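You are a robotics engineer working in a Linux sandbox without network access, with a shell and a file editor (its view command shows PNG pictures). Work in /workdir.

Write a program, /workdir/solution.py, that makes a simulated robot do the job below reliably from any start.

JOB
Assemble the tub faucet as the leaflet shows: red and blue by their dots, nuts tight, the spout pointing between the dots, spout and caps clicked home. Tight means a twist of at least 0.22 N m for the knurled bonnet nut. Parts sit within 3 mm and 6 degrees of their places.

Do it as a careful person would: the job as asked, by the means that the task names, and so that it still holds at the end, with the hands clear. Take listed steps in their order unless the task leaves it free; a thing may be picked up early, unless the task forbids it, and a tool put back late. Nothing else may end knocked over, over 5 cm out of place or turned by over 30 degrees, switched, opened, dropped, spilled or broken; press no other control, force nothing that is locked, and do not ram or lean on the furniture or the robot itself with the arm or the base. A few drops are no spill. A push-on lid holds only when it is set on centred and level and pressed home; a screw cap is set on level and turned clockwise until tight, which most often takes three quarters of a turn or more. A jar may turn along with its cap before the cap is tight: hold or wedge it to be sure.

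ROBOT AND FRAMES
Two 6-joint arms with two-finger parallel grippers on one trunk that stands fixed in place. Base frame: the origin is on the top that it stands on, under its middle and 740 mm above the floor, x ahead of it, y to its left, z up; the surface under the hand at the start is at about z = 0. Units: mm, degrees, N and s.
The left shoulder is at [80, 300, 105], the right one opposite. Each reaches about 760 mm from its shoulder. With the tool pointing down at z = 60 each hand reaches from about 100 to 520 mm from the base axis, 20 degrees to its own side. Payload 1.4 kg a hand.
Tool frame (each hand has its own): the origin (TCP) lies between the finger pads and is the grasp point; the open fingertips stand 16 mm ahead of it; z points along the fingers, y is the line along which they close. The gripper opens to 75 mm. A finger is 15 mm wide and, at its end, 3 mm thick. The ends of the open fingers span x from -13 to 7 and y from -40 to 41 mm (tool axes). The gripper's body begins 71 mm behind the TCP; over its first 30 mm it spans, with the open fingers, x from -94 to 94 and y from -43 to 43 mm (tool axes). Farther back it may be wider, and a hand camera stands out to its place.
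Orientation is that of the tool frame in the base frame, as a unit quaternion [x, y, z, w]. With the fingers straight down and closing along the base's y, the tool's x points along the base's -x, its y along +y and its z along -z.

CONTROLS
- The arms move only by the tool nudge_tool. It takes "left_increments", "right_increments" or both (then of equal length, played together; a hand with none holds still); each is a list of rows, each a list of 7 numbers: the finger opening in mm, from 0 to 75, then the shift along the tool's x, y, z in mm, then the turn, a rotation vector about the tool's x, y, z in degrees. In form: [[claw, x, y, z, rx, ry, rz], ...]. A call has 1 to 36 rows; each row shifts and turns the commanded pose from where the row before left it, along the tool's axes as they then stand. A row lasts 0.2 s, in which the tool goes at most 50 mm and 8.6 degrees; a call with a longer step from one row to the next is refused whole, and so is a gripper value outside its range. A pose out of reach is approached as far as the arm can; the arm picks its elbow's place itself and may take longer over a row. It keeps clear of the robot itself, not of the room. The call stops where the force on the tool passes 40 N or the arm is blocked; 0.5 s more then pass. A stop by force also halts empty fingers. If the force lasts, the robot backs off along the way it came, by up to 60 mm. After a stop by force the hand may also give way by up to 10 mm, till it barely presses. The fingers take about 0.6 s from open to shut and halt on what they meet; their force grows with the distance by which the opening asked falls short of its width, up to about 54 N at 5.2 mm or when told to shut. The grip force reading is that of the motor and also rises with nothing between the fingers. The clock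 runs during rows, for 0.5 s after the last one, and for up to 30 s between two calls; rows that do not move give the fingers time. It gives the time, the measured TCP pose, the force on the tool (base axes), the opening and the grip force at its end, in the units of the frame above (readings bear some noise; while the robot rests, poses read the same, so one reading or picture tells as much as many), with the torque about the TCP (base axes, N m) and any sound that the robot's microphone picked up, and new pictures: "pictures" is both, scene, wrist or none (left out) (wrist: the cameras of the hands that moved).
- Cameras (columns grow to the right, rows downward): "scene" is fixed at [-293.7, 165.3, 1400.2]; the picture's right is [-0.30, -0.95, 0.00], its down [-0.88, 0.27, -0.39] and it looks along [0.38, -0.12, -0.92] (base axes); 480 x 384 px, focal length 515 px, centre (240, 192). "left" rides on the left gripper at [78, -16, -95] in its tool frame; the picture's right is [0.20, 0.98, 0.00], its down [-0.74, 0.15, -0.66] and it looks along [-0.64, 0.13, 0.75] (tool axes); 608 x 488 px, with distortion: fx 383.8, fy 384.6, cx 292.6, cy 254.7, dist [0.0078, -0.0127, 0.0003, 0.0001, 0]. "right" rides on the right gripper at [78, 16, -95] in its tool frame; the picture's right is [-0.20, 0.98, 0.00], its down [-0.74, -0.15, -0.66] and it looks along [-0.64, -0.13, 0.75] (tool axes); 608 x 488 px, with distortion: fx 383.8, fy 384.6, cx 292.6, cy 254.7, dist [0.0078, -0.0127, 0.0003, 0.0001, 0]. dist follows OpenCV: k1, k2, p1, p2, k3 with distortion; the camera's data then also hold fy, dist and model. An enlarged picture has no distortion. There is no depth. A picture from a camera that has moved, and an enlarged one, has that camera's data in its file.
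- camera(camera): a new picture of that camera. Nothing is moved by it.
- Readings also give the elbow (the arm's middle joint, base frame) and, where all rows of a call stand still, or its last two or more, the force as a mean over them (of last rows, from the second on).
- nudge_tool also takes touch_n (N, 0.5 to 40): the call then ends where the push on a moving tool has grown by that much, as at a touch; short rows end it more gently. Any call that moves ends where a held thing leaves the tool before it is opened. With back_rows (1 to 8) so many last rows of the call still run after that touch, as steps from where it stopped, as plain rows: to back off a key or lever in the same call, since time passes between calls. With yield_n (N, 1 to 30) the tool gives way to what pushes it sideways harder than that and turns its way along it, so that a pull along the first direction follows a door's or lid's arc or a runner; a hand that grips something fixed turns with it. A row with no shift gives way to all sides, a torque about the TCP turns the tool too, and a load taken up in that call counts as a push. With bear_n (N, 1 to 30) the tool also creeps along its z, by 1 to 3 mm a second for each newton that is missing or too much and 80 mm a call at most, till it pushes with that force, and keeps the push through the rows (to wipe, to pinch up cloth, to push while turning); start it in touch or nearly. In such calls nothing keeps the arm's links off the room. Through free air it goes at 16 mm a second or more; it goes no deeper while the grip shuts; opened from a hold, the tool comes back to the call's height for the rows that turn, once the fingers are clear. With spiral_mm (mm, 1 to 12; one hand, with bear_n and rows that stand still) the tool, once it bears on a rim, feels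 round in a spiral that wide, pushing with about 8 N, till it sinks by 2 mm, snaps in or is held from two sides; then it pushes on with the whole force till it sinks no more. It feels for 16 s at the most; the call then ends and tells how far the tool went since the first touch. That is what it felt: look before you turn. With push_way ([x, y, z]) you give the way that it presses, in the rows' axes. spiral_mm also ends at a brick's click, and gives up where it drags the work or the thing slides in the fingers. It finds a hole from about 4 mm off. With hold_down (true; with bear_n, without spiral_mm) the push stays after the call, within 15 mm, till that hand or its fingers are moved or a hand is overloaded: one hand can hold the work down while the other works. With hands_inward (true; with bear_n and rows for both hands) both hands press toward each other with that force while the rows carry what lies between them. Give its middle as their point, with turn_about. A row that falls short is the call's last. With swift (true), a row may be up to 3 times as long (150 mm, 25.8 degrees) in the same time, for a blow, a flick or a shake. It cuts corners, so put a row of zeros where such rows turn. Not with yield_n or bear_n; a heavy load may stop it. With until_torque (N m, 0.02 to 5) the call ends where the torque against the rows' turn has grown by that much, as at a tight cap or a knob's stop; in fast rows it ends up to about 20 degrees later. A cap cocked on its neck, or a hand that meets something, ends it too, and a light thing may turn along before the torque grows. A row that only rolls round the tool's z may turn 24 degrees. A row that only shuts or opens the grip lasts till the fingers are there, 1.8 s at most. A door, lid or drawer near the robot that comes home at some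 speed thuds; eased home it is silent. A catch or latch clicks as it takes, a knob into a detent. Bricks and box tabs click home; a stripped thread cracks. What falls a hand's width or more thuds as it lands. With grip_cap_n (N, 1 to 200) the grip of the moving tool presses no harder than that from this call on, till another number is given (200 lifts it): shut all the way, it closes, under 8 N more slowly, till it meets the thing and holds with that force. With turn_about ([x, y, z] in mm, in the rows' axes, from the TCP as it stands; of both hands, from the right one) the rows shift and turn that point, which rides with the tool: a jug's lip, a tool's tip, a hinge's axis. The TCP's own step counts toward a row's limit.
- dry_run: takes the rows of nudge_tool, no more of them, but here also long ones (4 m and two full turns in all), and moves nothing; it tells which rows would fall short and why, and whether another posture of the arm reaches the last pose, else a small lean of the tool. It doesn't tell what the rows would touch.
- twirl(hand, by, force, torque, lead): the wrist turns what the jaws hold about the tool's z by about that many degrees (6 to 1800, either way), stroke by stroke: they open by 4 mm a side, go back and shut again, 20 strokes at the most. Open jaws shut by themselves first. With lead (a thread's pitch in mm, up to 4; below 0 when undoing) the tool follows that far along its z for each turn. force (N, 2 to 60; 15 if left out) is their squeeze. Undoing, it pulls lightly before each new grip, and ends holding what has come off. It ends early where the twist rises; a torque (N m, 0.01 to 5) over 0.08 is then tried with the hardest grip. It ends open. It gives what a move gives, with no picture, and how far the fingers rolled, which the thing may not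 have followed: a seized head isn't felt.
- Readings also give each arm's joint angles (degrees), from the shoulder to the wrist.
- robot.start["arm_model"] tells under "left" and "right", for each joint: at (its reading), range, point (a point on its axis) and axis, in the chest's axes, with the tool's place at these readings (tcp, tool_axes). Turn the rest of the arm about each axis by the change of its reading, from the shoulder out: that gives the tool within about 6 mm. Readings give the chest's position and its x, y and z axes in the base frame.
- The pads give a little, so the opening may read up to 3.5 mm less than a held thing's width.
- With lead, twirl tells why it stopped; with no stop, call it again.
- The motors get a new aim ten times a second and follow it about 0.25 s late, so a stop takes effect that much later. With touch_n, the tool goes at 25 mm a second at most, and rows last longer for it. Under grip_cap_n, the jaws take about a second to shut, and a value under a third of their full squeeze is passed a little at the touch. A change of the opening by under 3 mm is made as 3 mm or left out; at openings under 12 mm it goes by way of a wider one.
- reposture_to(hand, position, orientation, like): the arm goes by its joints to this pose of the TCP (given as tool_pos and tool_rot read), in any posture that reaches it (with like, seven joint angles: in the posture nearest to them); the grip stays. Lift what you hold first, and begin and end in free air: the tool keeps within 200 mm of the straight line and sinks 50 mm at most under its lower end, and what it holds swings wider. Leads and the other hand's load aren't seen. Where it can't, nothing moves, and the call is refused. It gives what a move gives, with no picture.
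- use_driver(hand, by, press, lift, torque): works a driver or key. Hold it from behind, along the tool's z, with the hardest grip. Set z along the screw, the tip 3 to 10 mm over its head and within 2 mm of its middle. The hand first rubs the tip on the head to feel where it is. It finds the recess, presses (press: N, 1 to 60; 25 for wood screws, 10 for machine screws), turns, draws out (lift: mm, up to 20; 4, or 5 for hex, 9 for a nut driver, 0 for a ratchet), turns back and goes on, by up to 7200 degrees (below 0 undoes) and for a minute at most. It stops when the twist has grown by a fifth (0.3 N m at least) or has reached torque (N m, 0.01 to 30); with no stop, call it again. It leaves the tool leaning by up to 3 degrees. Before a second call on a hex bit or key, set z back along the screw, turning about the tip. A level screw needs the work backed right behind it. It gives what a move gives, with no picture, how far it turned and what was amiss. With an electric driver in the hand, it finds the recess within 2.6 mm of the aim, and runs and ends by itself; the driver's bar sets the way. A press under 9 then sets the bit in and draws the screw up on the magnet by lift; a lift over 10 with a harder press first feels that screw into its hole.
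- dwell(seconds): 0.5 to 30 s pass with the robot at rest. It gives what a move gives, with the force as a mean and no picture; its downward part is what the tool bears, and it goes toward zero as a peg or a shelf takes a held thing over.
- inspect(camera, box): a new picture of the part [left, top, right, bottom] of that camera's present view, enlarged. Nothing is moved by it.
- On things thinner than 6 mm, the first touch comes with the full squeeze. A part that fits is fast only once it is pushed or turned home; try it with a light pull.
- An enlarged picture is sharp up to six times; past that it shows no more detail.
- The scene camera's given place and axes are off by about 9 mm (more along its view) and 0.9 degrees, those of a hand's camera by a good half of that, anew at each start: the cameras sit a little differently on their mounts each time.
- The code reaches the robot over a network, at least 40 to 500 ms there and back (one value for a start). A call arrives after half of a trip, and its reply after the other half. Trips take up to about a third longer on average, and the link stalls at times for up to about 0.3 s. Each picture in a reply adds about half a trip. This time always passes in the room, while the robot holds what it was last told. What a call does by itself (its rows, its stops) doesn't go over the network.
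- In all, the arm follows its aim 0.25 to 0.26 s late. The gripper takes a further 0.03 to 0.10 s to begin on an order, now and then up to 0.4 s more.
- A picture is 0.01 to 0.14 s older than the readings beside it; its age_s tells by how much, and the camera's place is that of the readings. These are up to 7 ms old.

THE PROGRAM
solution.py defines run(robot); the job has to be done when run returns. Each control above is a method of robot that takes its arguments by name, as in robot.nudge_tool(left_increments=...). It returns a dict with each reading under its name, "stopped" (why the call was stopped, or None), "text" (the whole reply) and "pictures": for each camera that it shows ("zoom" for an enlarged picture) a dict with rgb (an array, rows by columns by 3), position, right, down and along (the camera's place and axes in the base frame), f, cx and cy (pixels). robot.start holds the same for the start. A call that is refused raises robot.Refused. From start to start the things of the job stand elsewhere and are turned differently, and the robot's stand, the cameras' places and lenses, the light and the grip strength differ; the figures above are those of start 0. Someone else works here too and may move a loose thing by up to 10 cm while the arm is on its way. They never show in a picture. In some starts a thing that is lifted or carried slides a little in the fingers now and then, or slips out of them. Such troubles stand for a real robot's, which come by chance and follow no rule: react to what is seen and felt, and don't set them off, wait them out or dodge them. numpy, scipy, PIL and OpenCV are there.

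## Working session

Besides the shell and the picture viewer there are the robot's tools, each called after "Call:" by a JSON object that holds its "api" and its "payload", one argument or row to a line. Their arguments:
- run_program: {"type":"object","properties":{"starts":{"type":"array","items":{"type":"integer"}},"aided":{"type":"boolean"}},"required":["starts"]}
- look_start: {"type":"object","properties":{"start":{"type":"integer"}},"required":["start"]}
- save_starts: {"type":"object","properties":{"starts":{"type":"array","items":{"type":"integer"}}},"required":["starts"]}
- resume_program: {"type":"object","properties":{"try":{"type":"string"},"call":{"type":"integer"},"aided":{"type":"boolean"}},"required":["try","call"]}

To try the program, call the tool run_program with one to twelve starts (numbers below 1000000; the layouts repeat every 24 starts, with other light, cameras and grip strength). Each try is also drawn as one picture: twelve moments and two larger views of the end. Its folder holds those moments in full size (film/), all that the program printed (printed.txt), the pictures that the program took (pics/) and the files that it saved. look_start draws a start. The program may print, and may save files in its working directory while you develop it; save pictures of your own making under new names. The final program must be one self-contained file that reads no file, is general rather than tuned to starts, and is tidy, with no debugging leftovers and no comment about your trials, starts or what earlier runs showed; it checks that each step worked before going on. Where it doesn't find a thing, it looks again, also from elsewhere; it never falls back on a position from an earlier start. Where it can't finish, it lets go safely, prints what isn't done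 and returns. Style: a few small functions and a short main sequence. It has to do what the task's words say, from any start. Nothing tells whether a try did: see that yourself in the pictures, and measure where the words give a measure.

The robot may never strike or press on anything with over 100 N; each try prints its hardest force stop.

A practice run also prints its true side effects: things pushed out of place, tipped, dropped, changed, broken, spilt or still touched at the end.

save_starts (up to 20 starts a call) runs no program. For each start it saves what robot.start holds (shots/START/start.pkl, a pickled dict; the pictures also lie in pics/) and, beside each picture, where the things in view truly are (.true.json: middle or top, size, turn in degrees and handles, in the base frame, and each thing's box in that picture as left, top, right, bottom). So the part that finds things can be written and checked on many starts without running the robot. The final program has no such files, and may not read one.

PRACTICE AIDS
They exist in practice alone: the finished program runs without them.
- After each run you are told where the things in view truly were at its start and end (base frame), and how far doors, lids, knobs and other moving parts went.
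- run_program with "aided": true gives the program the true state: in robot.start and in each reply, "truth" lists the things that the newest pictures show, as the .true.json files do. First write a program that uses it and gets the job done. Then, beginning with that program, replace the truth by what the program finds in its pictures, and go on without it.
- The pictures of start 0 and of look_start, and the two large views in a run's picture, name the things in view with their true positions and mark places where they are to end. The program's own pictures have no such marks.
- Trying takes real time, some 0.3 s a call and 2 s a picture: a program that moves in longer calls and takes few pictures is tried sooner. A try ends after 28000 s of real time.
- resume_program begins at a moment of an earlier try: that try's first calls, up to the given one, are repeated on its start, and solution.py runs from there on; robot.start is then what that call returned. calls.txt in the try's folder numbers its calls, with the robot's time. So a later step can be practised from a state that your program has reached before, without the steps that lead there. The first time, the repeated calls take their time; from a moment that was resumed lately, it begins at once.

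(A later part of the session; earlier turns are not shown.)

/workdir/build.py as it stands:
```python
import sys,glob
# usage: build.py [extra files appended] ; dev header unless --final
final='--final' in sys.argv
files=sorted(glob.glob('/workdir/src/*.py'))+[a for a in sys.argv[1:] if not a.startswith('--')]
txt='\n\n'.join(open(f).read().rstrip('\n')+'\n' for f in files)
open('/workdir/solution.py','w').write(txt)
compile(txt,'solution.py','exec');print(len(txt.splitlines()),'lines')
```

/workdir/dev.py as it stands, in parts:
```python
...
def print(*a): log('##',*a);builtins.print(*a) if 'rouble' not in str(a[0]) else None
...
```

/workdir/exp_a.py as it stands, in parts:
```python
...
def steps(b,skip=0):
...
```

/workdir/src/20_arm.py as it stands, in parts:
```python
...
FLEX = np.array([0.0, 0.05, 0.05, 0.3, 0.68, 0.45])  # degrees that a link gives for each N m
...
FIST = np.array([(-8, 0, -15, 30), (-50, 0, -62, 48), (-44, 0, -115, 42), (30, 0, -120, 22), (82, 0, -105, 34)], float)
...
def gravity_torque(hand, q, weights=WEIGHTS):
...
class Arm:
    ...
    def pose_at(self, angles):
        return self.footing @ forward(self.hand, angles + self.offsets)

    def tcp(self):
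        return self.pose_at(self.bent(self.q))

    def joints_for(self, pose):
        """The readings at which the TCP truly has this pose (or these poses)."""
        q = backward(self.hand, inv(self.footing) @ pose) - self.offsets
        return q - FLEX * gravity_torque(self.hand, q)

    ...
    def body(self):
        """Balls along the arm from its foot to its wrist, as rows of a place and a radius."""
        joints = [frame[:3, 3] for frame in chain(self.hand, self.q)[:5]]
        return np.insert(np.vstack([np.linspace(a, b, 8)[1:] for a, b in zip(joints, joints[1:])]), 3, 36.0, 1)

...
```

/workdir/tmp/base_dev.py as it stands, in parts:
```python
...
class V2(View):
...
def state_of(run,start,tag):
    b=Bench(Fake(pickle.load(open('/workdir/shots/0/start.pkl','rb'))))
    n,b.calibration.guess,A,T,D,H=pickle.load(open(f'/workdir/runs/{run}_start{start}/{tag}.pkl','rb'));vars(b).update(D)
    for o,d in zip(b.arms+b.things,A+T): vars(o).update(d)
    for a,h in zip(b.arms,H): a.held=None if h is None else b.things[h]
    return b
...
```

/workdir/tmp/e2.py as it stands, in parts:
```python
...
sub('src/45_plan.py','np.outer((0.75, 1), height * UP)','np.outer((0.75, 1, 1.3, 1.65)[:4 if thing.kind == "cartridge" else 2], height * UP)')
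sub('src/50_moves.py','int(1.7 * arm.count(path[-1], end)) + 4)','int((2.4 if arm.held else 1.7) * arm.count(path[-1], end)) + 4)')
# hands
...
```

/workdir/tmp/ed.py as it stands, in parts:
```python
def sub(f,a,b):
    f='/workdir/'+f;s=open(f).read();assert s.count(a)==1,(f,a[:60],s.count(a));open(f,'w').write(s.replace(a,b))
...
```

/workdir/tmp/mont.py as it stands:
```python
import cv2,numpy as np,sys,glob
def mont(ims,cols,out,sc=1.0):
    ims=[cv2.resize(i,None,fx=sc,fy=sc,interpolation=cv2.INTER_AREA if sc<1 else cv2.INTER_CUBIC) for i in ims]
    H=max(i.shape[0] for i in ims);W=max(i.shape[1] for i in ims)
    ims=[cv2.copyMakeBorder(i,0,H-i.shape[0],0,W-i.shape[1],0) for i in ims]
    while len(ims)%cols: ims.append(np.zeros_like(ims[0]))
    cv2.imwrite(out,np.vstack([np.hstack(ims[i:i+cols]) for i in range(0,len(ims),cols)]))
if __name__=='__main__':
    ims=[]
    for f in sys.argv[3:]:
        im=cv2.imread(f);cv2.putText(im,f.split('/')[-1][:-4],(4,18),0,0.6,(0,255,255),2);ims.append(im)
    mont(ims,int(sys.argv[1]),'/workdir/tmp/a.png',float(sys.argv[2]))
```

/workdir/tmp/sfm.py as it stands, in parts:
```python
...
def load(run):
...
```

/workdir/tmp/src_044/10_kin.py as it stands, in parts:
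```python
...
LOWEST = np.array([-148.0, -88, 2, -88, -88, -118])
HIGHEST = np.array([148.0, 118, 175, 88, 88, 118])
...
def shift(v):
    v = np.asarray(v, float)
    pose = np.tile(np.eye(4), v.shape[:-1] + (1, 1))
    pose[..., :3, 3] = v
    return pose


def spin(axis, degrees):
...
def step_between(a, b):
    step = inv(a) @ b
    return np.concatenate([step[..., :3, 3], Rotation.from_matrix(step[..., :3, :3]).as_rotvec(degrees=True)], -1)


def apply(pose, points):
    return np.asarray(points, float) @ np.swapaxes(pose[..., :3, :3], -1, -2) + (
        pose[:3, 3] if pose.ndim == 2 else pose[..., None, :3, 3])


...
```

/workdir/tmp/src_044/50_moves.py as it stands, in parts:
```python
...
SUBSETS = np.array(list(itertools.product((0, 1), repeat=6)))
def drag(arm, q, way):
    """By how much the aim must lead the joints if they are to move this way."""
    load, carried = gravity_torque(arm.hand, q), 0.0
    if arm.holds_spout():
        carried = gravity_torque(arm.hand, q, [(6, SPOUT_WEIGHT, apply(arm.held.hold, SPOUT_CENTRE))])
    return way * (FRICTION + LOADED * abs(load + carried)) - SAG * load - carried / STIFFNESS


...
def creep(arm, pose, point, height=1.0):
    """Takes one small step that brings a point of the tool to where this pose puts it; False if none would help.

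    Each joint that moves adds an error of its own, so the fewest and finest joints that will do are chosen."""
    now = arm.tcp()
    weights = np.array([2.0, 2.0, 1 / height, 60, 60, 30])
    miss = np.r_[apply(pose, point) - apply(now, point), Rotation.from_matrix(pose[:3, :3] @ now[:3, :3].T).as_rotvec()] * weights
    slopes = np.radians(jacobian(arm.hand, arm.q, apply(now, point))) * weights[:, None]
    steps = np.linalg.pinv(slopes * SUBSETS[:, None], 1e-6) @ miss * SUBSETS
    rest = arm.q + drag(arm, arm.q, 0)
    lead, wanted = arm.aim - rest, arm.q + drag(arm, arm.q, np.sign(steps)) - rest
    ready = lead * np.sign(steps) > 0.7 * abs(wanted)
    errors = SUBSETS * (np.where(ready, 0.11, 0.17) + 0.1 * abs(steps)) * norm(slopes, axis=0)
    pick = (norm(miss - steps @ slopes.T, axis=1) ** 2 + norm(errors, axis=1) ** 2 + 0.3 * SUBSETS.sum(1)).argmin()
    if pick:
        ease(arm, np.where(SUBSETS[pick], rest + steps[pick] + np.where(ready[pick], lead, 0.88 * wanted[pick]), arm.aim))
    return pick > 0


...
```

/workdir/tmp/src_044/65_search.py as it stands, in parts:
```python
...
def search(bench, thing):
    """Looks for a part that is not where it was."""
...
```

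```bash
cd /workdir && cat > tmp/m31.py <<'EOF'
import glob,re,numpy as np
for f in sorted(glob.glob('/workdir/runs/0[45]*_start*/log.txt')):
    t=open(f).read()
    if 'STEP put_spout_on' not in t: continue
    t=t[t.index('STEP put_spout_on'):].split('STEP put_on_button')[0]
    lean=None;B=[];yaw=0;snap=False
    for l in t.split('\n'):
        m=re.search(r'plan spout (\w)\w+ lean (\S+)',l)
        if m: lean=m.group(1)+m.group(2)
        m=re.search(r'inhand.*tcp in part (\S+).*true tilt (\S+) yaw (\S+)',l)
        if m: h,tt,yaw=map(float,m.groups())
        if 'enter' in l: B=[];snap=False
        m=re.search(r'bear (\d+) \[(.*?)\] miss \[(.*?)\] F \[(.*?)\]',l)
        if m: B.append((int(m.group(1)),np.array(m.group(2).split(),float),np.array(m.group(4).split(','),float)))
        snap|='snap' in l
        if B and('left spout' in l and snap or 'not go home' in l):
            a=np.radians(yaw);fw=np.array([np.sin(a),-np.cos(a),0]);sd=np.array([np.cos(a),np.sin(a),0]);k=-2 if snap and len(B)>1 else -1
            d=B[k][1]-B[0][1]
            print(f[14:-8],lean,'h',h,'SNAP' if snap else 'fail','n',len(B),'cmd',B[-1][0],'Fz',max(b[2][2] for b in B),'z0',B[0][1][2],'fwd %.1f side %.1f dz %.1f'%(d@fw,d@sd,d[2]));B=[]
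EOF
python3 tmp/m31.py
```

```text
040_start13 l8.0 h 56.0 fail n 12 cmd 38 Fz 32.9 z0 59.9 fwd -2.3 side -0.0 dz -6.0
040_start13 l8.0 h 55.3 fail n 13 cmd 38 Fz 37.3 z0 63.1 fwd 1.2 side -2.3 dz -9.6
040_start13 l8.0 h 54.9 fail n 11 cmd 42 Fz 36.3 z0 63.1 fwd 1.5 side -0.5 dz -8.0
040_start13 l8.0 h 55.9 fail n 13 cmd 42 Fz 36.8 z0 63.0 fwd 0.3 side -2.5 dz -10.4
040_start13 l8.0 h 56.0 fail n 13 cmd 37 Fz 37.4 z0 62.8 fwd 0.6 side -2.8 dz -10.7
040_start13 l8.0 h 55.7 fail n 16 cmd 42 Fz 38.0 z0 62.9 fwd 1.5 side -1.7 dz -9.9
040_start16 l8.0 h 56.2 SNAP n 5 cmd 20 Fz 21.9 z0 55.9 fwd -0.4 side 0.4 dz -1.1
040_start20 r8.0 h 53.3 SNAP n 5 cmd 20 Fz 19.7 z0 60.5 fwd 0.3 side 0.1 dz -1.5
040_start3 l16.0 h 57.5 SNAP n 5 cmd 20 Fz 18.8 z0 56.9 fwd -0.0 side 0.1 dz -1.9
040_start4 l16.0 h 55.1 SNAP n 5 cmd 15 Fz 14.3 z0 58.9 fwd 0.5 side 0.1 dz -1.1
040_start9 l8.0 h 56.2 SNAP n 4 cmd 15 Fz 17.3 z0 57.5 fwd -1.1 side 0.5 dz -0.5
041_start101 l8.0 h 52.6 SNAP n 6 cmd 19 Fz 18.1 z0 59.6 fwd -0.9 side -0.3 dz -1.4
041_start128 l0.0 h 56.6 SNAP n 4 cmd 15 Fz 17.2 z0 56.2 fwd -0.2 side 0.4 dz -1.1
041_start78 l8.0 h 57.1 SNAP n 6 cmd 19 Fz 17.6 z0 56.8 fwd 0.2 side 0.4 dz -1.9
041_start81 l8.0 h 53.2 SNAP n 5 cmd 15 Fz 16.6 z0 59.7 fwd -1.1 side 0.6 dz -0.8
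041_start82 l8.0 h 54.6 SNAP n 4 cmd 15 Fz 13.6 z0 57.5 fwd -0.4 side 0.2 dz -0.8
041_start85 l32.0 h 82.9 SNAP n 5 cmd 15 Fz 15.7 z0 56.6 fwd 0.1 side -0.4 dz -2.4
041_start86 l-20.0 h 56.0 SNAP n 5 cmd 15 Fz 14.4 z0 57.9 fwd 0.3 side -0.3 dz -1.6
041_start94 l0.0 h 56.8 SNAP n 6 cmd 20 Fz 17.2 z0 55.7 fwd -0.8 side -0.3 dz -2.3
041_start98 l16.0 h 55.9 fail n 13 cmd 42 Fz 39.8 z0 60.7 fwd 3.1 side -1.9 dz -8.3
041_start98 l8.0 h 54.1 SNAP n 5 cmd 20 Fz 21.2 z0 59.2 fwd -0.6 side 0.1 dz -1.2
043_start118 l0.0 h 53.9 SNAP n 5 cmd 20 Fz 18.5 z0 58.2 fwd -0.1 side 0.1 dz -0.8
043_start83 l16.0 h 54.6 SNAP n 6 cmd 20 Fz 15.3 z0 59.3 fwd -0.2 side 1.0 dz -0.9
043_start84 l16.0 h 56.0 SNAP n 4 cmd 15 Fz 16.3 z0 57.8 fwd -0.1 side -0.2 dz -0.9
043_start87 l16.0 h 55.0 SNAP n 6 cmd 20 Fz 21.9 z0 57.3 fwd 0.9 side 0.2 dz -1.0
043_start88 l8.0 h 54.1 SNAP n 5 cmd 20 Fz 20.7 z0 58.3 fwd -0.2 side -0.6 dz -1.0
043_start89 l16.0 h 57.1 SNAP n 6 cmd 20 Fz 21.2 z0 55.3 fwd 0.0 side 1.1 dz -1.6
043_start90 l42.0 h 82.3 SNAP n 6 cmd 20 Fz 15.9 z0 57.5 fwd 0.0 side 0.0 dz -2.3
043_start90 r8.0 h 54.8 SNAP n 11 cmd 33 Fz 27.8 z0 58.1 fwd 1.4 side 0.6 dz -5.2
043_start91 l16.0 h 54.5 SNAP n 4 cmd 15 Fz 17.9 z0 58.1 fwd -0.3 side 0.0 dz -1.0
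043_start92 r52.0 h 95.5 SNAP n 7 cmd 20 Fz 16.5 z0 57.2 fwd -0.4 side 2.1 dz -3.8
043_start95 l16.0 h 55.2 SNAP n 6 cmd 15 Fz 16.9 z0 58.6 fwd 0.1 side 0.9 dz -2.8
049_start210 l42.0 h 85.8 fail n 3 cmd 11 Fz 7.3 z0 51.8 fwd 0.6 side 0.4 dz -2.6
049_start210 r8.0 h 55.5 SNAP n 7 cmd 20 Fz 15.4 z0 57.1 fwd 0.1 side -0.5 dz -1.2
049_start211 l16.0 h 56.2 SNAP n 5 cmd 20 Fz 14.4 z0 57.2 fwd 0.7 side 0.9 dz -0.8
049_start212 r52.0 h 96.6 SNAP n 5 cmd 20 Fz 18.2 z0 56.1 fwd -0.3 side 0.7 dz -1.7
049_start213 l8.0 h 55.0 SNAP n 6 cmd 20 Fz 16.1 z0 58.1 fwd -0.1 side -0.4 dz -1.8
049_start214 l0.0 h 54.6 SNAP n 3 cmd 10 Fz 9.8 z0 58.5 fwd 0.7 side -0.3 dz -0.1
049_start215 l16.0 h 55.4 SNAP n 7 cmd 20 Fz 17.4 z0 57.6 fwd -0.3 side 0.3 dz -1.4
049_start216 r16.0 h 57.5 SNAP n 5 cmd 20 Fz 17.5 z0 57.1 fwd 0.1 side 0.2 dz -1.2
049_start217 l0.0 h 55.5 SNAP n 5 cmd 15 Fz 14.6 z0 56.4 fwd 0.1 side 0.3 dz -1.5
049_start218 l16.0 h 53.5 SNAP n 9 cmd 34 Fz 29.6 z0 60.7 fwd 1.5 side -1.1 dz -4.0
049_start219 l16.0 h 55.9 SNAP n 7 cmd 20 Fz 15.1 z0 56.7 fwd -0.7 side 0.1 dz -0.6
050_start220 r24.0 h 56.3 fail n 10 cmd 28 Fz 22.5 z0 56.3 fwd 6.2 side -2.9 dz -7.6
050_start220 r24.0 h 54.5 fail n 11 cmd 33 Fz 26.8 z0 57.3 fwd 2.4 side -7.4 dz -9.7
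050_start220 r24.0 h 54.0 SNAP n 10 cmd 33 Fz 26.7 z0 58.5 fwd -0.8 side -2.0 dz -9.2
050_start221 l8.0 h 54.4 SNAP n 7 cmd 20 Fz 15.3 z0 58.4 fwd 1.0 side -0.2 dz -1.4
050_start222 l8.0 h 54.0 SNAP n 7 cmd 20 Fz 15.8 z0 59.7 fwd -0.2 side -0.1 dz -0.6
050_start223 l16.0 h 55.5 SNAP n 5 cmd 20 Fz 17.5 z0 57.8 fwd -0.3 side -0.1 dz -1.0
050_start224 l0.0 h 56.5 SNAP n 6 cmd 20 Fz 20.6 z0 56.5 fwd -0.5 side 0.6 dz -1.5
050_start225 l8.0 h 55.2 SNAP n 4 cmd 15 Fz 12.5 z0 58.5 fwd 0.6 side 0.2 dz -0.8
050_start226 l8.0 h 52.4 SNAP n 5 cmd 20 Fz 16.4 z0 59.5 fwd -0.4 side -0.2 dz -0.3
050_start227 l16.0 h 55.6 SNAP n 4 cmd 20 Fz 20.6 z0 58.6 fwd 0.2 side 0.1 dz -1.5
050_start228 l16.0 h 54.2 fail n 11 cmd 37 Fz 33.6 z0 65.4 fwd 1.9 side 0.5 dz -7.4
050_start228 l8.0 h 53.5 SNAP n 5 cmd 15 Fz 18.1 z0 59.3 fwd 0.3 side 0.8 dz -1.3
050_start229 l32.0 h 85.2 SNAP n 5 cmd 15 Fz 16.8 z0 57.0 fwd 0.1 side -0.1 dz -1.9
```

```bash
cd /workdir && cat > tmp/m32.py <<'EOF'
exec(open('/workdir/tmp/base_dev.py').read())
b=state_of('050',220,'put_on_flange');l,r=b.arms
for n in(703,820,850,879,909,938,966,987):
    v=V2(f'/workdir/runs/050_start220/views/{n:04d}_hold_spout.pkl');F=v.body[-5:,:3];A=FIST[:,:3]
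    R=Rotation.align_vectors(F-F.mean(0),A-A.mean(0))[0].as_matrix();T=shift(F.mean(0)-R@A.mean(0));T[:3,:3]=R
    hold=inv(T)@v.part;seat=shift((343,11,88))@spin(2,152)
    print(n,'q',l.joints_for(T).round(1),'want',l.joints_for(seat@inv(hold)).round(1))
EOF
python3 tmp/m32.py; python3 - <<'EOF'
import pickle
s=pickle.load(open('/workdir/shots/0/start.pkl','rb'))
m=s['arm_model']['left'];print([j['range'] for j in (m['joints'] if 'joints' in m else m)])
EOF
```

```text
703 q [-45.2  30.1  57.8  86.5  14.3  71.1] want [-44.1  36.3  50.9  94.1  17.4  75.1]
820 q [-45.   31.3  56.   87.   15.1  70.9] want [-45.2  34.9  53.4  90.7  15.2  69.9]
850 q [-45.   35.4  51.5  87.4  15.3  69.5] want [-45.   34.5  53.8  90.4  15.9  70.8]
879 q [-44.8  34.8  52.5  87.7  15.9  70.3] want [-44.4  35.5  52.2  91.6  17.1  70.1]
909 q [-44.8  36.4  49.8  87.6  17.3  69.4] want [-44.1  34.2  54.4  89.2  17.4  68.4]
938 q [-44.3  34.1  53.6  87.6  17.5  67.9] want [-43.9  36.7  50.1  93.1  18.5  68.2]
966 q [-44.   38.7  45.7  88.   18.6  67.3] want [-44.4  30.3  60.7  83.9  16.8  67.6]
987 q [-43.9  31.5  61.7  83.7  17.4  69.6] want [-44.3  30.1  61.   83.5  16.5  67.7]Traceback (most recent call last):
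  File "<stdin>", line 3, in <module>
TypeError: string indices must be integers, not 'str'
```

```bash
cd /workdir && cat > tmp/m33.py <<'EOF'
exec(open('/workdir/tmp/base_dev.py').read())
b=state_of('050',220,'put_on_flange');l,r=b.arms
def ease(arm,aim,rows=3):
    arm.aim=np.clip(aim,LOWEST+.1,HIGHEST-.1);f=drag(arm,arm.q,1)-drag(arm,arm.q,0);e=arm.aim-arm.q-drag(arm,arm.q,0)
    arm.q=arm.q+np.sign(e)*np.maximum(abs(e)-.85*f,0)
for want in([-44,36.3,50.9,94.1,17,75],[-45,34.9,53.4,90.7,15,70],[-44,34,54,87.5,17,68],[-44,30,61,83.5,16,68],[10,20,70,60,0,0]):
    want=np.array(want,float);P=l.pose_at(want+FLEX*gravity_torque('left',want));pt=np.array([-15,0,55.])
    l.q=np.clip(want+[.3,-.3,.2,-.5,.4,0],LOWEST+1.3,HIGHEST-1.3);l.aim=l.q.copy()
    n=sum(creep(l,P,pt,1.5) for _ in range(6))
    print(n,apply(l.tcp(),pt)-apply(P,pt),step_between(P,l.tcp())[3:])
EOF
echo before; python3 tmp/m33.py; cat > tmp/e53.py <<'EOF'
import sys;sys.path.insert(0,'/workdir/tmp')
from ed import *
sub('src/50_moves.py','''    errors = SUBSETS * (np.where(ready, 0.11, 0.17) + 0.1 * abs(steps)) * norm(slopes, axis=0)
''','''    aims = np.where(SUBSETS, rest + steps + np.where(ready, lead, 0.88 * wanted), arm.aim)
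    past_limits = abs(aims - np.clip(aims, LOWEST, HIGHEST))
    errors = SUBSETS * (np.where(ready, 0.11, 0.17) + 0.1 * abs(steps) + past_limits) * norm(slopes, axis=0)
''')
sub('src/50_moves.py','ease(arm, np.where(SUBSETS[pick], rest + steps[pick] + np.where(ready[pick], lead, 0.88 * wanted[pick]), arm.aim))','ease(arm, aims[pick])')
EOF
python3 tmp/e53.py; echo after; python3 tmp/m33.py; grep -h -A2 "blocked" runs/050_start224/log.txt | cut -c1-260; W=170 tmp/l.sh 050 227 "STEP put_on_red_cartridge" "STEP put_on_red_nut" "bear"
```

```text
before
6 [ 25.73 -24.36   2.12] [-6.6  -2.22  1.02]
6 [ 13.39 -12.36   1.77] [-3.45 -1.59 -0.21]
1 [ 0.45  0.17 -1.16] [-0.17 -0.47 -1.8 ]
1 [ 0.38  0.34 -0.06] [-0.16 -0.46 -1.06]
1 [-0.09  0.41 -0.25] [ 0.24 -0.23 -1.33]
after
2 [-0.05  0.54 -0.12] [-3.46 -1.3  -1.11]
1 [ 0.06  0.36 -0.25] [-1.77 -1.03 -1.71]
1 [ 0.45  0.17 -1.16] [-0.17 -0.47 -1.8 ]
1 [ 0.38  0.34 -0.06] [-0.16 -0.46 -1.06]
1 [-0.09  0.41 -0.25] [ 0.24 -0.23 -1.33]
  [74] blocked [770.7 399.5  51. ] miss [ -5.5  -0.8 -25.8] F [-2.0, -0.1, 0.5] 0.05 w 31.9
   q [  4.4  75.7  23.5  16.4 -17.4  -4.9] aim-q [-0.  -0.3 -0.  -0.1  0.1  0.1] want-q [ 0.   1.3 -6.8  3.8 -0.3 -1. ] creeps [[-9.4, -2.1, -31.2], [2.1, 2.3, 3.2], [1.1, 1.7, 3.8], [-2.0, -0.9, -2.9], [3.2, -0.0, 12.0], [-5.4, -0.7, -27.0]]
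## trouble: the fingers do not get round the red cartridge
--
  [768] blocked [631.3 494.2 108. ] miss [ -2.7  -1.7 -12.1] F [-1.5, -1.8, -0.8] 0.0 w 60.6
   q [34.6 63.7 48.3  1.1 86.9 23.1] aim-q [ 0.  -0.4 -0.4 -1.4  0.  -1.2] want-q [-0.2 -0.7 -2.6  6.1 -1.6  3.4] creeps [[-1.3, -0.2, -3.7], [-0.9, -0.7, 1.4], [-1.5, 0.1, -4.0], [0.3, 0.7, 2.5], [0.1, 0.5, 2.3], [-1.9, -1.1, -8.2]]
## trouble: the fingers do not get round the spout
STEP put_on_red_cartridge
 plan red cartridge left lean 24.0 at [498.9 179.8 0.7] relay None
 [59] settle 0.67 moved [2.1 -0.3 -0.7] 0.0 err [2.1 -0.4 -0.5] yaw 0.0 -99.0
 [70] inhand 0.77 [475.4 184.3 101.2] tilt 0.6 tcp in part 53.7 w 7.0 err [1.4 -1.7 1.2] true tilt 0
 [73] inhand 0.78 [371.4 -52.9 120.2] tilt 0.9 tcp in part 53.0 w 7.0 err [1.4 -0.9 2.2] true tilt 1
 sight [377.5 -35.4 49.8] moved [0.9 -0.5] aside [-5.8 -17.8] rated [0.52, 0.33, 0.19, 0.15, 0.2]
 [80] enter True depth 6.5 [377.2 -35. 58.4] miss [-0.3 0.4 8.6] F [2.8, -2.9, 6.1] 0.04 w 6.8
 left cartridge [376.6 -34.9 90.3] 144.2 truth ([376.0, -34.0, 91.0], [50.0, 131.0], 0, -133.0)
 on_peg 1 [0.55, 4.12]
## trouble: the red cartridge is not seen on its seat
 [100] looked at [376.6 -34.9 90.3] ['r231', 'r231', 'r232']
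 on_peg 3 [0.55, 0.12]
STEP put_on_blue_cartridge
 plan blue cartridge left lean 24.0 at [538.2 472.9 -1.] relay None
 [104] settle 0.63 moved [2.9 0.6 0.1] 0.0 err [3.1 0.4 -1.4] yaw 0.0 33.0
 [115] inhand 0.74 [516.7 461.4 99.4] tilt 0.5 tcp in part 53.5 w 6.8 err [3.7 -0.6 0.4] true tilt 1
 [119] inhand 0.78 [185.6 80.4 120.7] tilt 0.6 tcp in part 54.1 w 6.8 err [1.6 -0.6 1.7] true tilt 0
 sight [190. 99.3 49.8] moved [-0.2 -0.5] aside [-5. -19.5] rated [0.5, 0.16, 0.19, 0.18, 0.17]
 [129] enter True depth 5.8 [190.8 99.3 59.3] miss [0.8 -0.1 9.5] F [1.9, -1.2, 5.3] 0.08 w 6.8
 left cartridge [190.2 99.8 90.3] 144.2 truth ([189.0, 100.0, 91.0], [50.0, 131.0], 0, -48.0)
 on_peg 1 [0.58, 3.91]
## trouble: the blue cartridge is not seen on its seat
 [149] looked at [190.2 99.8 90.3] ['r232', 'r231', 'r228']
 on_peg 3 [0.57, -0.16]
STEP put_on_red_nut
```

```bash
cd /workdir && python3 build.py && cp -r src tmp/src_051 && cp solution.py tmp/final_051.py && grep -c "pickle\|open(\|truth" solution.py
```

```text
2238 lines
0
```

Call:
{"api": "run_program", "payload": {
  "starts": [230,231,232,233,234,235,236,237,238,239]
}}

```text
start 230: the program ran to its end; ended at 1603 s after 795 calls; force stops 0; side effects: none; picture: runs/051_start230/film.png
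truly, at the start (base frame, mm): faucet deck plate middle [239.0, 103.0, 43.0], turned -4.0 degrees; valve cartridge middle [449.0, 211.0, 41.0], turned 92.0 degrees; valve cover middle [154.0, -104.0, 21.0], turned 98.0 degrees; crystal knob middle [421.0, -7.0, 18.0], turned 95.0 degrees; valve cartridge middle [381.0, 238.0, 41.0], turned 163.0 degrees; valve cover middle [242.0, -278.0, 21.0], turned -99.0 degrees; crystal knob middle [442.0, -418.0, 18.0], turned -4.0 degrees; spout flange middle [425.0, -154.0, 6.0], turned 9.0 degrees; knurled bonnet nut middle [347.0, -128.0, 11.0], turned -74.0 degrees; index cap middle [351.0, -315.0, 7.0], turned -90.0 degrees; knurled bonnet nut middle [314.0, -366.0, 11.0], turned -108.0 degrees; index cap middle [338.0, -262.0, 7.0], turned 81.0 degrees; arched spout middle [240.0, 406.0, 80.0], turned -114.0 degrees; spout holder middle [240.0, 406.0, 44.0], turned -114.0 degrees; leaflet middle [643.0, 39.0, 133.0], turned -89.0 degrees
truly, at the end (base frame, mm): faucet deck plate middle [239.0, 103.0, 43.0], turned -4.0 degrees; valve cover middle [353.0, 96.0, 67.0], turned 123.0 degrees; crystal knob middle [125.0, 110.0, 105.0], turned 56.0 degrees; valve cover middle [123.0, 111.0, 67.0], turned -151.0 degrees; crystal knob middle [354.0, 95.0, 105.0], turned 70.0 degrees; spout flange middle [240.0, 114.0, 52.0], turned 54.0 degrees; index cap middle [124.0, 110.0, 130.0], turned -10.0 degrees; index cap middle [354.0, 95.0, 130.0], turned 77.0 degrees; arched spout middle [236.0, 56.0, 117.0], turned -3.0 degrees; diverter button middle [236.0, 43.0, 176.0], turned -12.0 degrees; spout holder middle [241.0, 406.0, 44.0], turned -114.0 degrees
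trouble: a move was stopped (stopped in row 8 (left hand): the held thing left the tool; the commanded pose is now the measured one)
The faucet is assembled.

start 231: the program ran to its end; ended at 1533 s after 800 calls; force stops 0; side effects: none; picture: runs/051_start231/film.png
truly, at the start (base frame, mm): faucet deck plate middle [314.0, 29.0, 43.0], turned 153.0 degrees; valve cartridge middle [461.0, 192.0, 41.0], turned -6.0 degrees; valve cover middle [517.0, -343.0, 21.0], turned 0.0 degrees; crystal knob middle [254.0, -354.0, 18.0], turned -9.0 degrees; valve cartridge middle [221.0, 199.0, 41.0], turned -155.0 degrees; valve cover middle [214.0, -518.0, 21.0], turned 23.0 degrees; crystal knob middle [431.0, -184.0, 18.0], turned 151.0 degrees; spout flange middle [324.0, -180.0, 6.0], turned -101.0 degrees; knurled bonnet nut middle [232.0, -215.0, 11.0], turned -84.0 degrees; index cap middle [266.0, -414.0, 7.0], turned -123.0 degrees; knurled bonnet nut middle [385.0, -327.0, 11.0], turned 50.0 degrees; index cap middle [259.0, -155.0, 7.0], turned -15.0 degrees; arched spout middle [291.0, 356.0, 80.0], turned -99.0 degrees; diverter button middle [365.0, 222.0, 9.0], turned -115.0 degrees; spout holder middle [291.0, 356.0, 44.0], turned -99.0 degrees; leaflet middle [640.0, -15.0, 133.0], turned -88.0 degrees
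truly, at the end (base frame, mm): faucet deck plate middle [314.0, 29.0, 43.0], turned 153.0 degrees; valve cover middle [416.0, -23.0, 67.0], turned 45.0 degrees; crystal knob middle [416.0, -23.0, 105.0], turned -60.0 degrees; crystal knob middle [212.0, 82.0, 105.0], turned -165.0 degrees; spout flange middle [308.0, 18.0, 52.0], turned -68.0 degrees; index cap middle [417.0, -23.0, 130.0], turned -151.0 degrees; index cap middle [212.0, 82.0, 130.0], turned -7.0 degrees; arched spout middle [334.0, 70.0, 118.0], turned 154.0 degrees; diverter button middle [340.0, 82.0, 178.0], turned -118.0 degrees; spout holder middle [291.0, 356.0, 44.0], turned -99.0 degrees
The faucet is assembled.

start 232: the program ran to its end; ended at 2509 s after 1124 calls; force stops 0; side effects: none; picture: runs/051_start232/film.png
truly, at the start (base frame, mm): faucet deck plate middle [309.0, 224.0, 43.0], turned -89.0 degrees; valve cartridge middle [175.0, 126.0, 41.0], turned 155.0 degrees; valve cover middle [346.0, -59.0, 21.0], turned 34.0 degrees; crystal knob middle [247.0, -283.0, 18.0], turned 177.0 degrees; valve cartridge middle [508.0, 415.0, 41.0], turned 20.0 degrees; valve cover middle [444.0, -188.0, 21.0], turned 169.0 degrees; crystal knob middle [171.0, -162.0, 18.0], turned 160.0 degrees; spout flange middle [189.0, 54.0, 6.0], turned 118.0 degrees; knurled bonnet nut middle [178.0, -46.0, 11.0], turned -74.0 degrees; index cap middle [300.0, -184.0, 7.0], turned -57.0 degrees; knurled bonnet nut middle [446.0, -103.0, 11.0], turned -109.0 degrees; index cap middle [265.0, -60.0, 7.0], turned 5.0 degrees; arched spout middle [339.0, 571.0, 80.0], turned -93.0 degrees; diverter button middle [447.0, 304.0, 9.0], turned 145.0 degrees; leaflet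 middle [642.0, 196.0, 133.0], turned -91.0 degrees; spout holder middle [339.0, 571.0, 44.0], turned -93.0 degrees
truly, at the end (base frame, mm): faucet deck plate middle [309.0, 224.0, 43.0], turned -89.0 degrees; valve cover middle [310.0, 109.0, 67.0], turned 41.0 degrees; crystal knob middle [306.0, 339.0, 105.0], turned -127.0 degrees; valve cover middle [307.0, 338.0, 67.0], turned 163.0 degrees; crystal knob middle [311.0, 109.0, 105.0], turned -172.0 degrees; spout flange middle [320.0, 224.0, 52.0], turned -176.0 degrees; index cap middle [306.0, 339.0, 130.0], turned 10.0 degrees; index cap middle [311.0, 109.0, 130.0], turned 24.0 degrees; arched spout middle [263.0, 223.0, 118.0], turned -88.0 degrees; diverter button middle [251.0, 222.0, 178.0], turned 136.0 degrees; spout holder middle [345.0, 556.0, 44.0], turned -98.0 degrees
trouble: a move was stopped (stopped in row 11 (left hand): the held thing left the tool; the commanded pose is now the measured one)
trouble: no hand gets hold of the red nut
trouble: a move was stopped (stopped in row 19 (left hand): the held thing left the tool; the commanded pose is now the measured one)
trouble: the button is no longer where it was
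The faucet is assembled.

start 233: the program ran to its end; ended at 1644 s after 770 calls; force stops 0; side effects: none; picture: runs/051_start233/film.png
truly, at the start (base frame, mm): faucet deck plate middle [250.0, -68.0, 43.0], turned 172.0 degrees; valve cartridge middle [208.0, 399.0, 41.0], turned -29.0 degrees; valve cover middle [477.0, -220.0, 21.0], turned -168.0 degrees; crystal knob middle [302.0, 69.0, 18.0], turned -127.0 degrees; valve cartridge middle [153.0, 152.0, 41.0], turned 84.0 degrees; valve cover middle [439.0, -329.0, 21.0], turned -174.0 degrees; crystal knob middle [258.0, -354.0, 18.0], turned 140.0 degrees; spout flange middle [413.0, -474.0, 6.0], turned -115.0 degrees; index cap middle [175.0, -366.0, 7.0], turned 34.0 degrees; knurled bonnet nut middle [334.0, -444.0, 11.0], turned -108.0 degrees; index cap middle [348.0, -279.0, 7.0], turned -37.0 degrees; arched spout middle [360.0, 246.0, 80.0], turned -91.0 degrees; diverter button middle [142.0, 66.0, 9.0], turned -67.0 degrees; spout holder middle [360.0, 251.0, 44.0], turned -96.0 degrees; leaflet middle [645.0, 69.0, 133.0], turned -92.0 degrees
truly, at the end (base frame, mm): faucet deck plate middle [250.0, -69.0, 43.0], turned 172.0 degrees; valve cover middle [363.0, -84.0, 67.0], turned -140.0 degrees; crystal knob middle [364.0, -84.0, 105.0], turned -147.0 degrees; valve cover middle [135.0, -53.0, 67.0], turned -97.0 degrees; crystal knob middle [136.0, -53.0, 105.0], turned -180.0 degrees; spout flange middle [248.0, -81.0, 52.0], turned -27.0 degrees; index cap middle [364.0, -85.0, 130.0], turned -130.0 degrees; index cap middle [136.0, -53.0, 130.0], turned 64.0 degrees; arched spout middle [256.0, -23.0, 118.0], turned 173.0 degrees; diverter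 button middle [257.0, -11.0, 178.0], turned -27.0 degrees; spout holder middle [360.0, 251.0, 44.0], turned -95.0 degrees
a look is left out: a move fell short
The faucet is assembled.

start 234: the program ran to its end; ended at 2252 s after 906 calls; force stops 0; side effects: none; picture: runs/051_start234/film.png
truly, at the start (base frame, mm): faucet deck plate middle [333.0, -104.0, 43.0], turned -91.0 degrees; valve cartridge middle [470.0, 88.0, 41.0], turned -19.0 degrees; valve cover middle [225.0, -214.0, 21.0], turned -75.0 degrees; crystal knob middle [258.0, -331.0, 18.0], turned 102.0 degrees; valve cartridge middle [317.0, 115.0, 41.0], turned -99.0 degrees; valve cover middle [549.0, -433.0, 21.0], turned -144.0 degrees; crystal knob middle [158.0, -39.0, 18.0], turned 19.0 degrees; spout flange middle [457.0, -339.0, 6.0], turned 44.0 degrees; knurled bonnet nut middle [155.0, -319.0, 11.0], turned -80.0 degrees; index cap middle [170.0, -452.0, 7.0], turned 11.0 degrees; knurled bonnet nut middle [378.0, -368.0, 11.0], turned -68.0 degrees; index cap middle [318.0, -344.0, 7.0], turned -153.0 degrees; arched spout middle [472.0, 245.0, 80.0], turned -89.0 degrees; diverter button middle [221.0, 9.0, 9.0], turned 151.0 degrees; spout holder middle [472.0, 245.0, 44.0], turned -89.0 degrees; leaflet middle [637.0, -128.0, 133.0], turned -93.0 degrees
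truly, at the end (base frame, mm): faucet deck plate middle [333.0, -103.0, 43.0], turned -91.0 degrees; valve cover middle [331.0, -219.0, 67.0], turned -70.0 degrees; crystal knob middle [332.0, -218.0, 105.0], turned -85.0 degrees; valve cover middle [333.0, 11.0, 67.0], turned -79.0 degrees; crystal knob middle [334.0, 11.0, 105.0], turned 1.0 degrees; spout flange middle [345.0, -103.0, 52.0], turned 74.0 degrees; index cap middle [334.0, 11.0, 130.0], turned -128.0 degrees; index cap middle [332.0, -218.0, 130.0], turned -124.0 degrees; arched spout middle [287.0, -103.0, 118.0], turned -91.0 degrees; diverter button middle [275.0, -103.0, 178.0], turned 133.0 degrees; spout holder middle [472.0, 245.0, 44.0], turned -89.0 degrees
a look is left out: the right arm finds no free way
trouble: the spout does not point between the dots
The faucet is assembled.

start 235: the program ran to its end; ended at 1739 s after 783 calls; force stops 0; side effects: none; picture: runs/051_start235/film.png
truly, at the start (base frame, mm): faucet deck plate middle [318.0, 190.0, 43.0], turned -90.0 degrees; valve cartridge middle [463.0, 306.0, 41.0], turned 146.0 degrees; valve cover middle [262.0, -282.0, 21.0], turned -163.0 degrees; valve cartridge middle [169.0, 464.0, 41.0], turned -105.0 degrees; valve cover middle [432.0, -318.0, 21.0], turned -11.0 degrees; crystal knob middle [217.0, 38.0, 18.0], turned -8.0 degrees; spout flange middle [567.0, -134.0, 6.0], turned -85.0 degrees; knurled bonnet nut middle [175.0, -55.0, 11.0], turned -82.0 degrees; knurled bonnet nut middle [382.0, -244.0, 11.0], turned -106.0 degrees; arched spout middle [409.0, 510.0, 80.0], turned -86.0 degrees; diverter button middle [436.0, 228.0, 9.0], turned -173.0 degrees; spout holder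 middle [409.0, 510.0, 44.0], turned -86.0 degrees; leaflet middle [646.0, 154.0, 133.0], turned -92.0 degrees
truly, at the end (base frame, mm): faucet deck plate middle [318.0, 190.0, 43.0], turned -90.0 degrees; valve cover middle [317.0, 306.0, 67.0], turned -25.0 degrees; crystal knob middle [318.0, 75.0, 105.0], turned -128.0 degrees; valve cover middle [319.0, 74.0, 67.0], turned 43.0 degrees; crystal knob middle [318.0, 305.0, 105.0], turned -2.0 degrees; spout flange middle [330.0, 190.0, 52.0], turned -53.0 degrees; index cap middle [318.0, 305.0, 130.0], turned 175.0 degrees; index cap middle [318.0, 75.0, 130.0], turned 129.0 degrees; arched spout middle [273.0, 190.0, 118.0], turned -89.0 degrees; diverter button middle [260.0, 190.0, 178.0], turned 111.0 degrees; spout holder middle [409.0, 510.0, 44.0], turned -86.0 degrees
The faucet is assembled.

start 236: the program ran to its end; ended at 1589 s after 769 calls; force stops 0; side effects: none; picture: runs/051_start236/film.png
truly, at the start (base frame, mm): faucet deck plate middle [336.0, -165.0, 43.0], turned -96.0 degrees; valve cartridge middle [372.0, 258.0, 41.0], turned -165.0 degrees; valve cover middle [476.0, -359.0, 21.0], turned 126.0 degrees; crystal knob middle [317.0, -577.0, 18.0], turned -86.0 degrees; valve cartridge middle [103.0, -141.0, 41.0], turned 10.0 degrees; valve cover middle [606.0, -512.0, 21.0], turned 14.0 degrees; crystal knob middle [350.0, -697.0, 18.0], turned 48.0 degrees; spout flange middle [345.0, -425.0, 6.0], turned 156.0 degrees; knurled bonnet nut middle [180.0, -334.0, 11.0], turned -107.0 degrees; index cap middle [143.0, -607.0, 7.0], turned -111.0 degrees; knurled bonnet nut middle [389.0, -568.0, 11.0], turned 176.0 degrees; arched spout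 middle [372.0, 130.0, 80.0], turned -90.0 degrees; diverter button middle [224.0, -196.0, 9.0], turned -19.0 degrees; spout holder middle [373.0, 130.0, 44.0], turned -90.0 degrees
truly, at the end (base frame, mm): faucet deck plate middle [336.0, -166.0, 43.0], turned -96.0 degrees; valve cover middle [349.0, -51.0, 67.0], turned 174.0 degrees; crystal knob middle [325.0, -280.0, 105.0], turned -38.0 degrees; valve cover middle [325.0, -281.0, 67.0], turned 4.0 degrees; crystal knob middle [348.0, -51.0, 105.0], turned 134.0 degrees; spout flange middle [348.0, -167.0, 52.0], turned -156.0 degrees; index cap middle [348.0, -51.0, 130.0], turned -2.0 degrees; index cap middle [325.0, -280.0, 130.0], turned 72.0 degrees; arched spout middle [291.0, -163.0, 118.0], turned -93.0 degrees; diverter button middle [278.0, -163.0, 178.0], turned 7.0 degrees; spout holder middle [372.0, 130.0, 44.0], turned -90.0 degrees
The faucet is assembled.

start 237: the program ran to its end; ended at 2162 s after 884 calls; force stops 0; side effects: none; picture: runs/051_start237/film.png
truly, at the start (base frame, mm): faucet deck plate middle [293.0, 101.0, 43.0], turned 53.0 degrees; valve cartridge middle [191.0, 354.0, 41.0], turned -168.0 degrees; valve cover middle [526.0, -157.0, 21.0], turned -38.0 degrees; crystal knob middle [213.0, -201.0, 18.0], turned 125.0 degrees; valve cartridge middle [195.0, 400.0, 41.0], turned -60.0 degrees; valve cover middle [549.0, -299.0, 21.0], turned 119.0 degrees; crystal knob middle [431.0, -345.0, 18.0], turned 55.0 degrees; spout flange middle [408.0, -189.0, 6.0], turned -104.0 degrees; knurled bonnet nut middle [320.0, -185.0, 11.0], turned -31.0 degrees; index cap middle [143.0, -176.0, 7.0], turned -101.0 degrees; knurled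 bonnet nut middle [206.0, -322.0, 11.0], turned -69.0 degrees; index cap middle [458.0, -110.0, 7.0], turned -92.0 degrees; arched spout middle [386.0, 466.0, 80.0], turned -100.0 degrees; diverter button middle [470.0, 216.0, 9.0], turned 166.0 degrees; spout holder middle [387.0, 466.0, 44.0], turned -100.0 degrees; leaflet middle [627.0, 208.0, 133.0], turned -93.0 degrees
truly, at the end (base frame, mm): faucet deck plate middle [293.0, 101.0, 43.0], turned 53.0 degrees; valve cover middle [224.0, 8.0, 67.0], turned 18.0 degrees; crystal knob middle [224.0, 9.0, 105.0], turned 130.0 degrees; crystal knob middle [362.0, 194.0, 105.0], turned -164.0 degrees; index cap middle [224.0, 9.0, 130.0], turned -48.0 degrees; arched spout middle [329.0, 74.0, 118.0], turned 53.0 degrees; diverter button middle [339.0, 66.0, 178.0], turned 87.0 degrees; spout holder middle [387.0, 466.0, 44.0], turned -100.0 degrees
The faucet is assembled.

start 238: the program ran to its end; ended at 1886 s after 848 calls; force stops 0; side effects: none; picture: runs/051_start238/film.png
truly, at the start (base frame, mm): faucet deck plate middle [295.0, 95.0, 43.0], turned 177.0 degrees; valve cartridge middle [316.0, 263.0, 41.0], turned -94.0 degrees; valve cover middle [402.0, -163.0, 21.0], turned -140.0 degrees; crystal knob middle [217.0, -100.0, 18.0], turned -92.0 degrees; valve cartridge middle [172.0, 413.0, 11.0], turned -74.0 degrees; valve cover middle [76.0, -143.0, 21.0], turned 40.0 degrees; crystal knob middle [514.0, -147.0, 18.0], turned 24.0 degrees; spout flange middle [525.0, -356.0, 6.0], turned -27.0 degrees; knurled bonnet nut middle [370.0, -82.0, 11.0], turned 36.0 degrees; index cap middle [320.0, -282.0, 7.0], turned -53.0 degrees; knurled bonnet nut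 middle [236.0, -211.0, 11.0], turned -118.0 degrees; index cap middle [444.0, -93.0, 7.0], turned -100.0 degrees; arched spout middle [307.0, 418.0, 80.0], turned -79.0 degrees; diverter button middle [192.0, 279.0, 9.0], turned 25.0 degrees; spout holder middle [307.0, 418.0, 44.0], turned -79.0 degrees; leaflet middle [620.0, 112.0, 133.0], turned -89.0 degrees
truly, at the end (base frame, mm): faucet deck plate middle [295.0, 96.0, 43.0], turned 177.0 degrees; valve cover middle [181.0, 102.0, 67.0], turned -95.0 degrees; crystal knob middle [180.0, 102.0, 105.0], turned -81.0 degrees; valve cover middle [411.0, 90.0, 67.0], turned 119.0 degrees; crystal knob middle [410.0, 89.0, 105.0], turned 58.0 degrees; spout flange middle [294.0, 84.0, 52.0], turned 54.0 degrees; index cap middle [410.0, 89.0, 130.0], turned -105.0 degrees; index cap middle [181.0, 102.0, 130.0], turned -55.0 degrees; arched spout middle [298.0, 141.0, 118.0], turned 176.0 degrees; diverter button middle [299.0, 153.0, 178.0], turned -146.0 degrees; spout holder middle [312.0, 418.0, 44.0], turned -78.0 degrees
trouble: the red cover is no longer where it was
The faucet is assembled.

start 239: the program ran to its end; ended at 1974 s after 821 calls; force stops 0; side effects: none; picture: runs/051_start239/film.png
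truly, at the start (base frame, mm): faucet deck plate middle [445.0, 191.0, 43.0], turned -135.0 degrees; valve cartridge middle [535.0, 495.0, 41.0], turned -28.0 degrees; valve cover middle [557.0, 135.0, 21.0], turned -62.0 degrees; crystal knob middle [440.0, -10.0, 18.0], turned -147.0 degrees; valve cartridge middle [519.0, 416.0, 41.0], turned -81.0 degrees; valve cover middle [429.0, -117.0, 21.0], turned 174.0 degrees; crystal knob middle [126.0, 135.0, 18.0], turned -46.0 degrees; spout flange middle [332.0, 344.0, 6.0], turned -43.0 degrees; knurled bonnet nut middle [292.0, 4.0, 11.0], turned -125.0 degrees; index cap middle [102.0, 22.0, 7.0], turned -151.0 degrees; knurled bonnet nut middle [197.0, 6.0, 11.0], turned -162.0 degrees; index cap middle [320.0, -122.0, 7.0], turned 95.0 degrees; arched spout middle [738.0, 377.0, 80.0], turned -132.0 degrees; diverter button middle [307.0, 435.0, 9.0], turned 29.0 degrees; leaflet middle [710.0, 21.0, 133.0], turned -133.0 degrees
truly, at the end (base frame, mm): faucet deck plate middle [445.0, 191.0, 43.0], turned -135.0 degrees; valve cover middle [527.0, 273.0, 67.0], turned -52.0 degrees; crystal knob middle [364.0, 110.0, 105.0], turned -149.0 degrees; valve cover middle [365.0, 110.0, 67.0], turned -177.0 degrees; crystal knob middle [527.0, 273.0, 105.0], turned 142.0 degrees; spout flange middle [454.0, 183.0, 52.0], turned -70.0 degrees; index cap middle [527.0, 273.0, 130.0], turned 15.0 degrees; index cap middle [364.0, 110.0, 130.0], turned 116.0 degrees; arched spout middle [412.0, 223.0, 118.0], turned -134.0 degrees; diverter button middle [403.0, 231.0, 178.0], turned -9.0 degrees
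The faucet is assembled.
```

```bash
cd /workdir && cmp solution.py tmp/final_051.py && wc -l solution.py && ls runs | tail -30 && cat tmp/endv.py
```

```text
2238 solution.py
049_start210
049_start211
049_start212
049_start213
049_start214
049_start215
049_start216
049_start217
049_start218
049_start219
050_start220
050_start221
050_start222
050_start223
050_start224
050_start225
050_start226
050_start227
050_start228
050_start229
051_start230
051_start231
051_start232
051_start233
051_start234
051_start235
051_start236
051_start237
051_start238
051_start239
import sys,glob,json,re,cv2,numpy as np
# usage: endv.py RUN start:x,y,yaw ...   shows, for both valves, the latest pictures that hold cap and dot
run=sys.argv[1];rows=[]
for arg in sys.argv[2:]:
    s,p=arg.split(':');x,y,yaw=map(float,p.split(','));c,n=np.cos(np.radians(yaw)),np.sin(np.radians(yaw))
    W=lambda u,v,z:np.array([x+c*u-n*v,y+n*u+c*v,z])
    fs=sorted(glob.glob(f'/workdir/runs/{run}_start{s}/pics/*.json'),key=lambda f:int(re.search(r'/(\d+)_\w+\.json',f).group(1)))[-24:]
    row=[]
    for u in(-115,115):
        got=[]
        for k,f in enumerate(fs):
            j=json.load(open(f));j=j.get('camera',j)
            R=np.array([j['right'],j['down'],j['along']]);P=(np.array([W(u,0,137),W(u,-42,46),W(u,0,46)])-j['position'])@R.T
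            px=P[:,:2]/P[:,2:]*j['f']+[j['cx'],j['cy']]
            if (P[:,2]>40).all() and (px>15).all() and (px<[593,473]).all(): got.append((f,px,(j['position']-W(u,0,0))@[n,-c,0]>-60,px[:,1].max()<300))
        got=sorted(got,key=lambda g:(g[2]+0)*2+g[3])[-2:]
        for f,px,*_ in got:
            im=cv2.imread(f[:-5]+'.png');m=(px.min(0)+px.max(0))/2;h=max(np.ptp(px,axis=0).max()*0.5+35,55)
            t=cv2.warpAffine(im,np.array([[80/h,0,80-m[0]*80/h],[0,80/h,80-m[1]*80/h]]),(160,160));t=np.ascontiguousarray(t[::-1,::-1]);cv2.putText(t,s+'AB'[u>0],(2,12),0,.45,(0,255,255),1);row.append(t)
        row+=[np.zeros((160,160,3),np.uint8)]*(2-len(got))
    rows.append(np.hstack(row))
rows+=[np.zeros_like(rows[0])]*(len(rows)%2)
cv2.imwrite('/workdir/tmp/endv.png',np.vstack([np.hstack(rows[k:k+2]) for k in range(0,len(rows),2)]))
```

```bash
cd /workdir && python3 tmp/endv.py 051 230:239,103,-4 231:314,29,153 232:309,224,-89 233:250,-69,172 234:333,-103,-91 235:318,190,-90 236:336,-166,-96 237:293,101,53 238:295,96,177 239:445,191,-135
```

```text
(no output)
```

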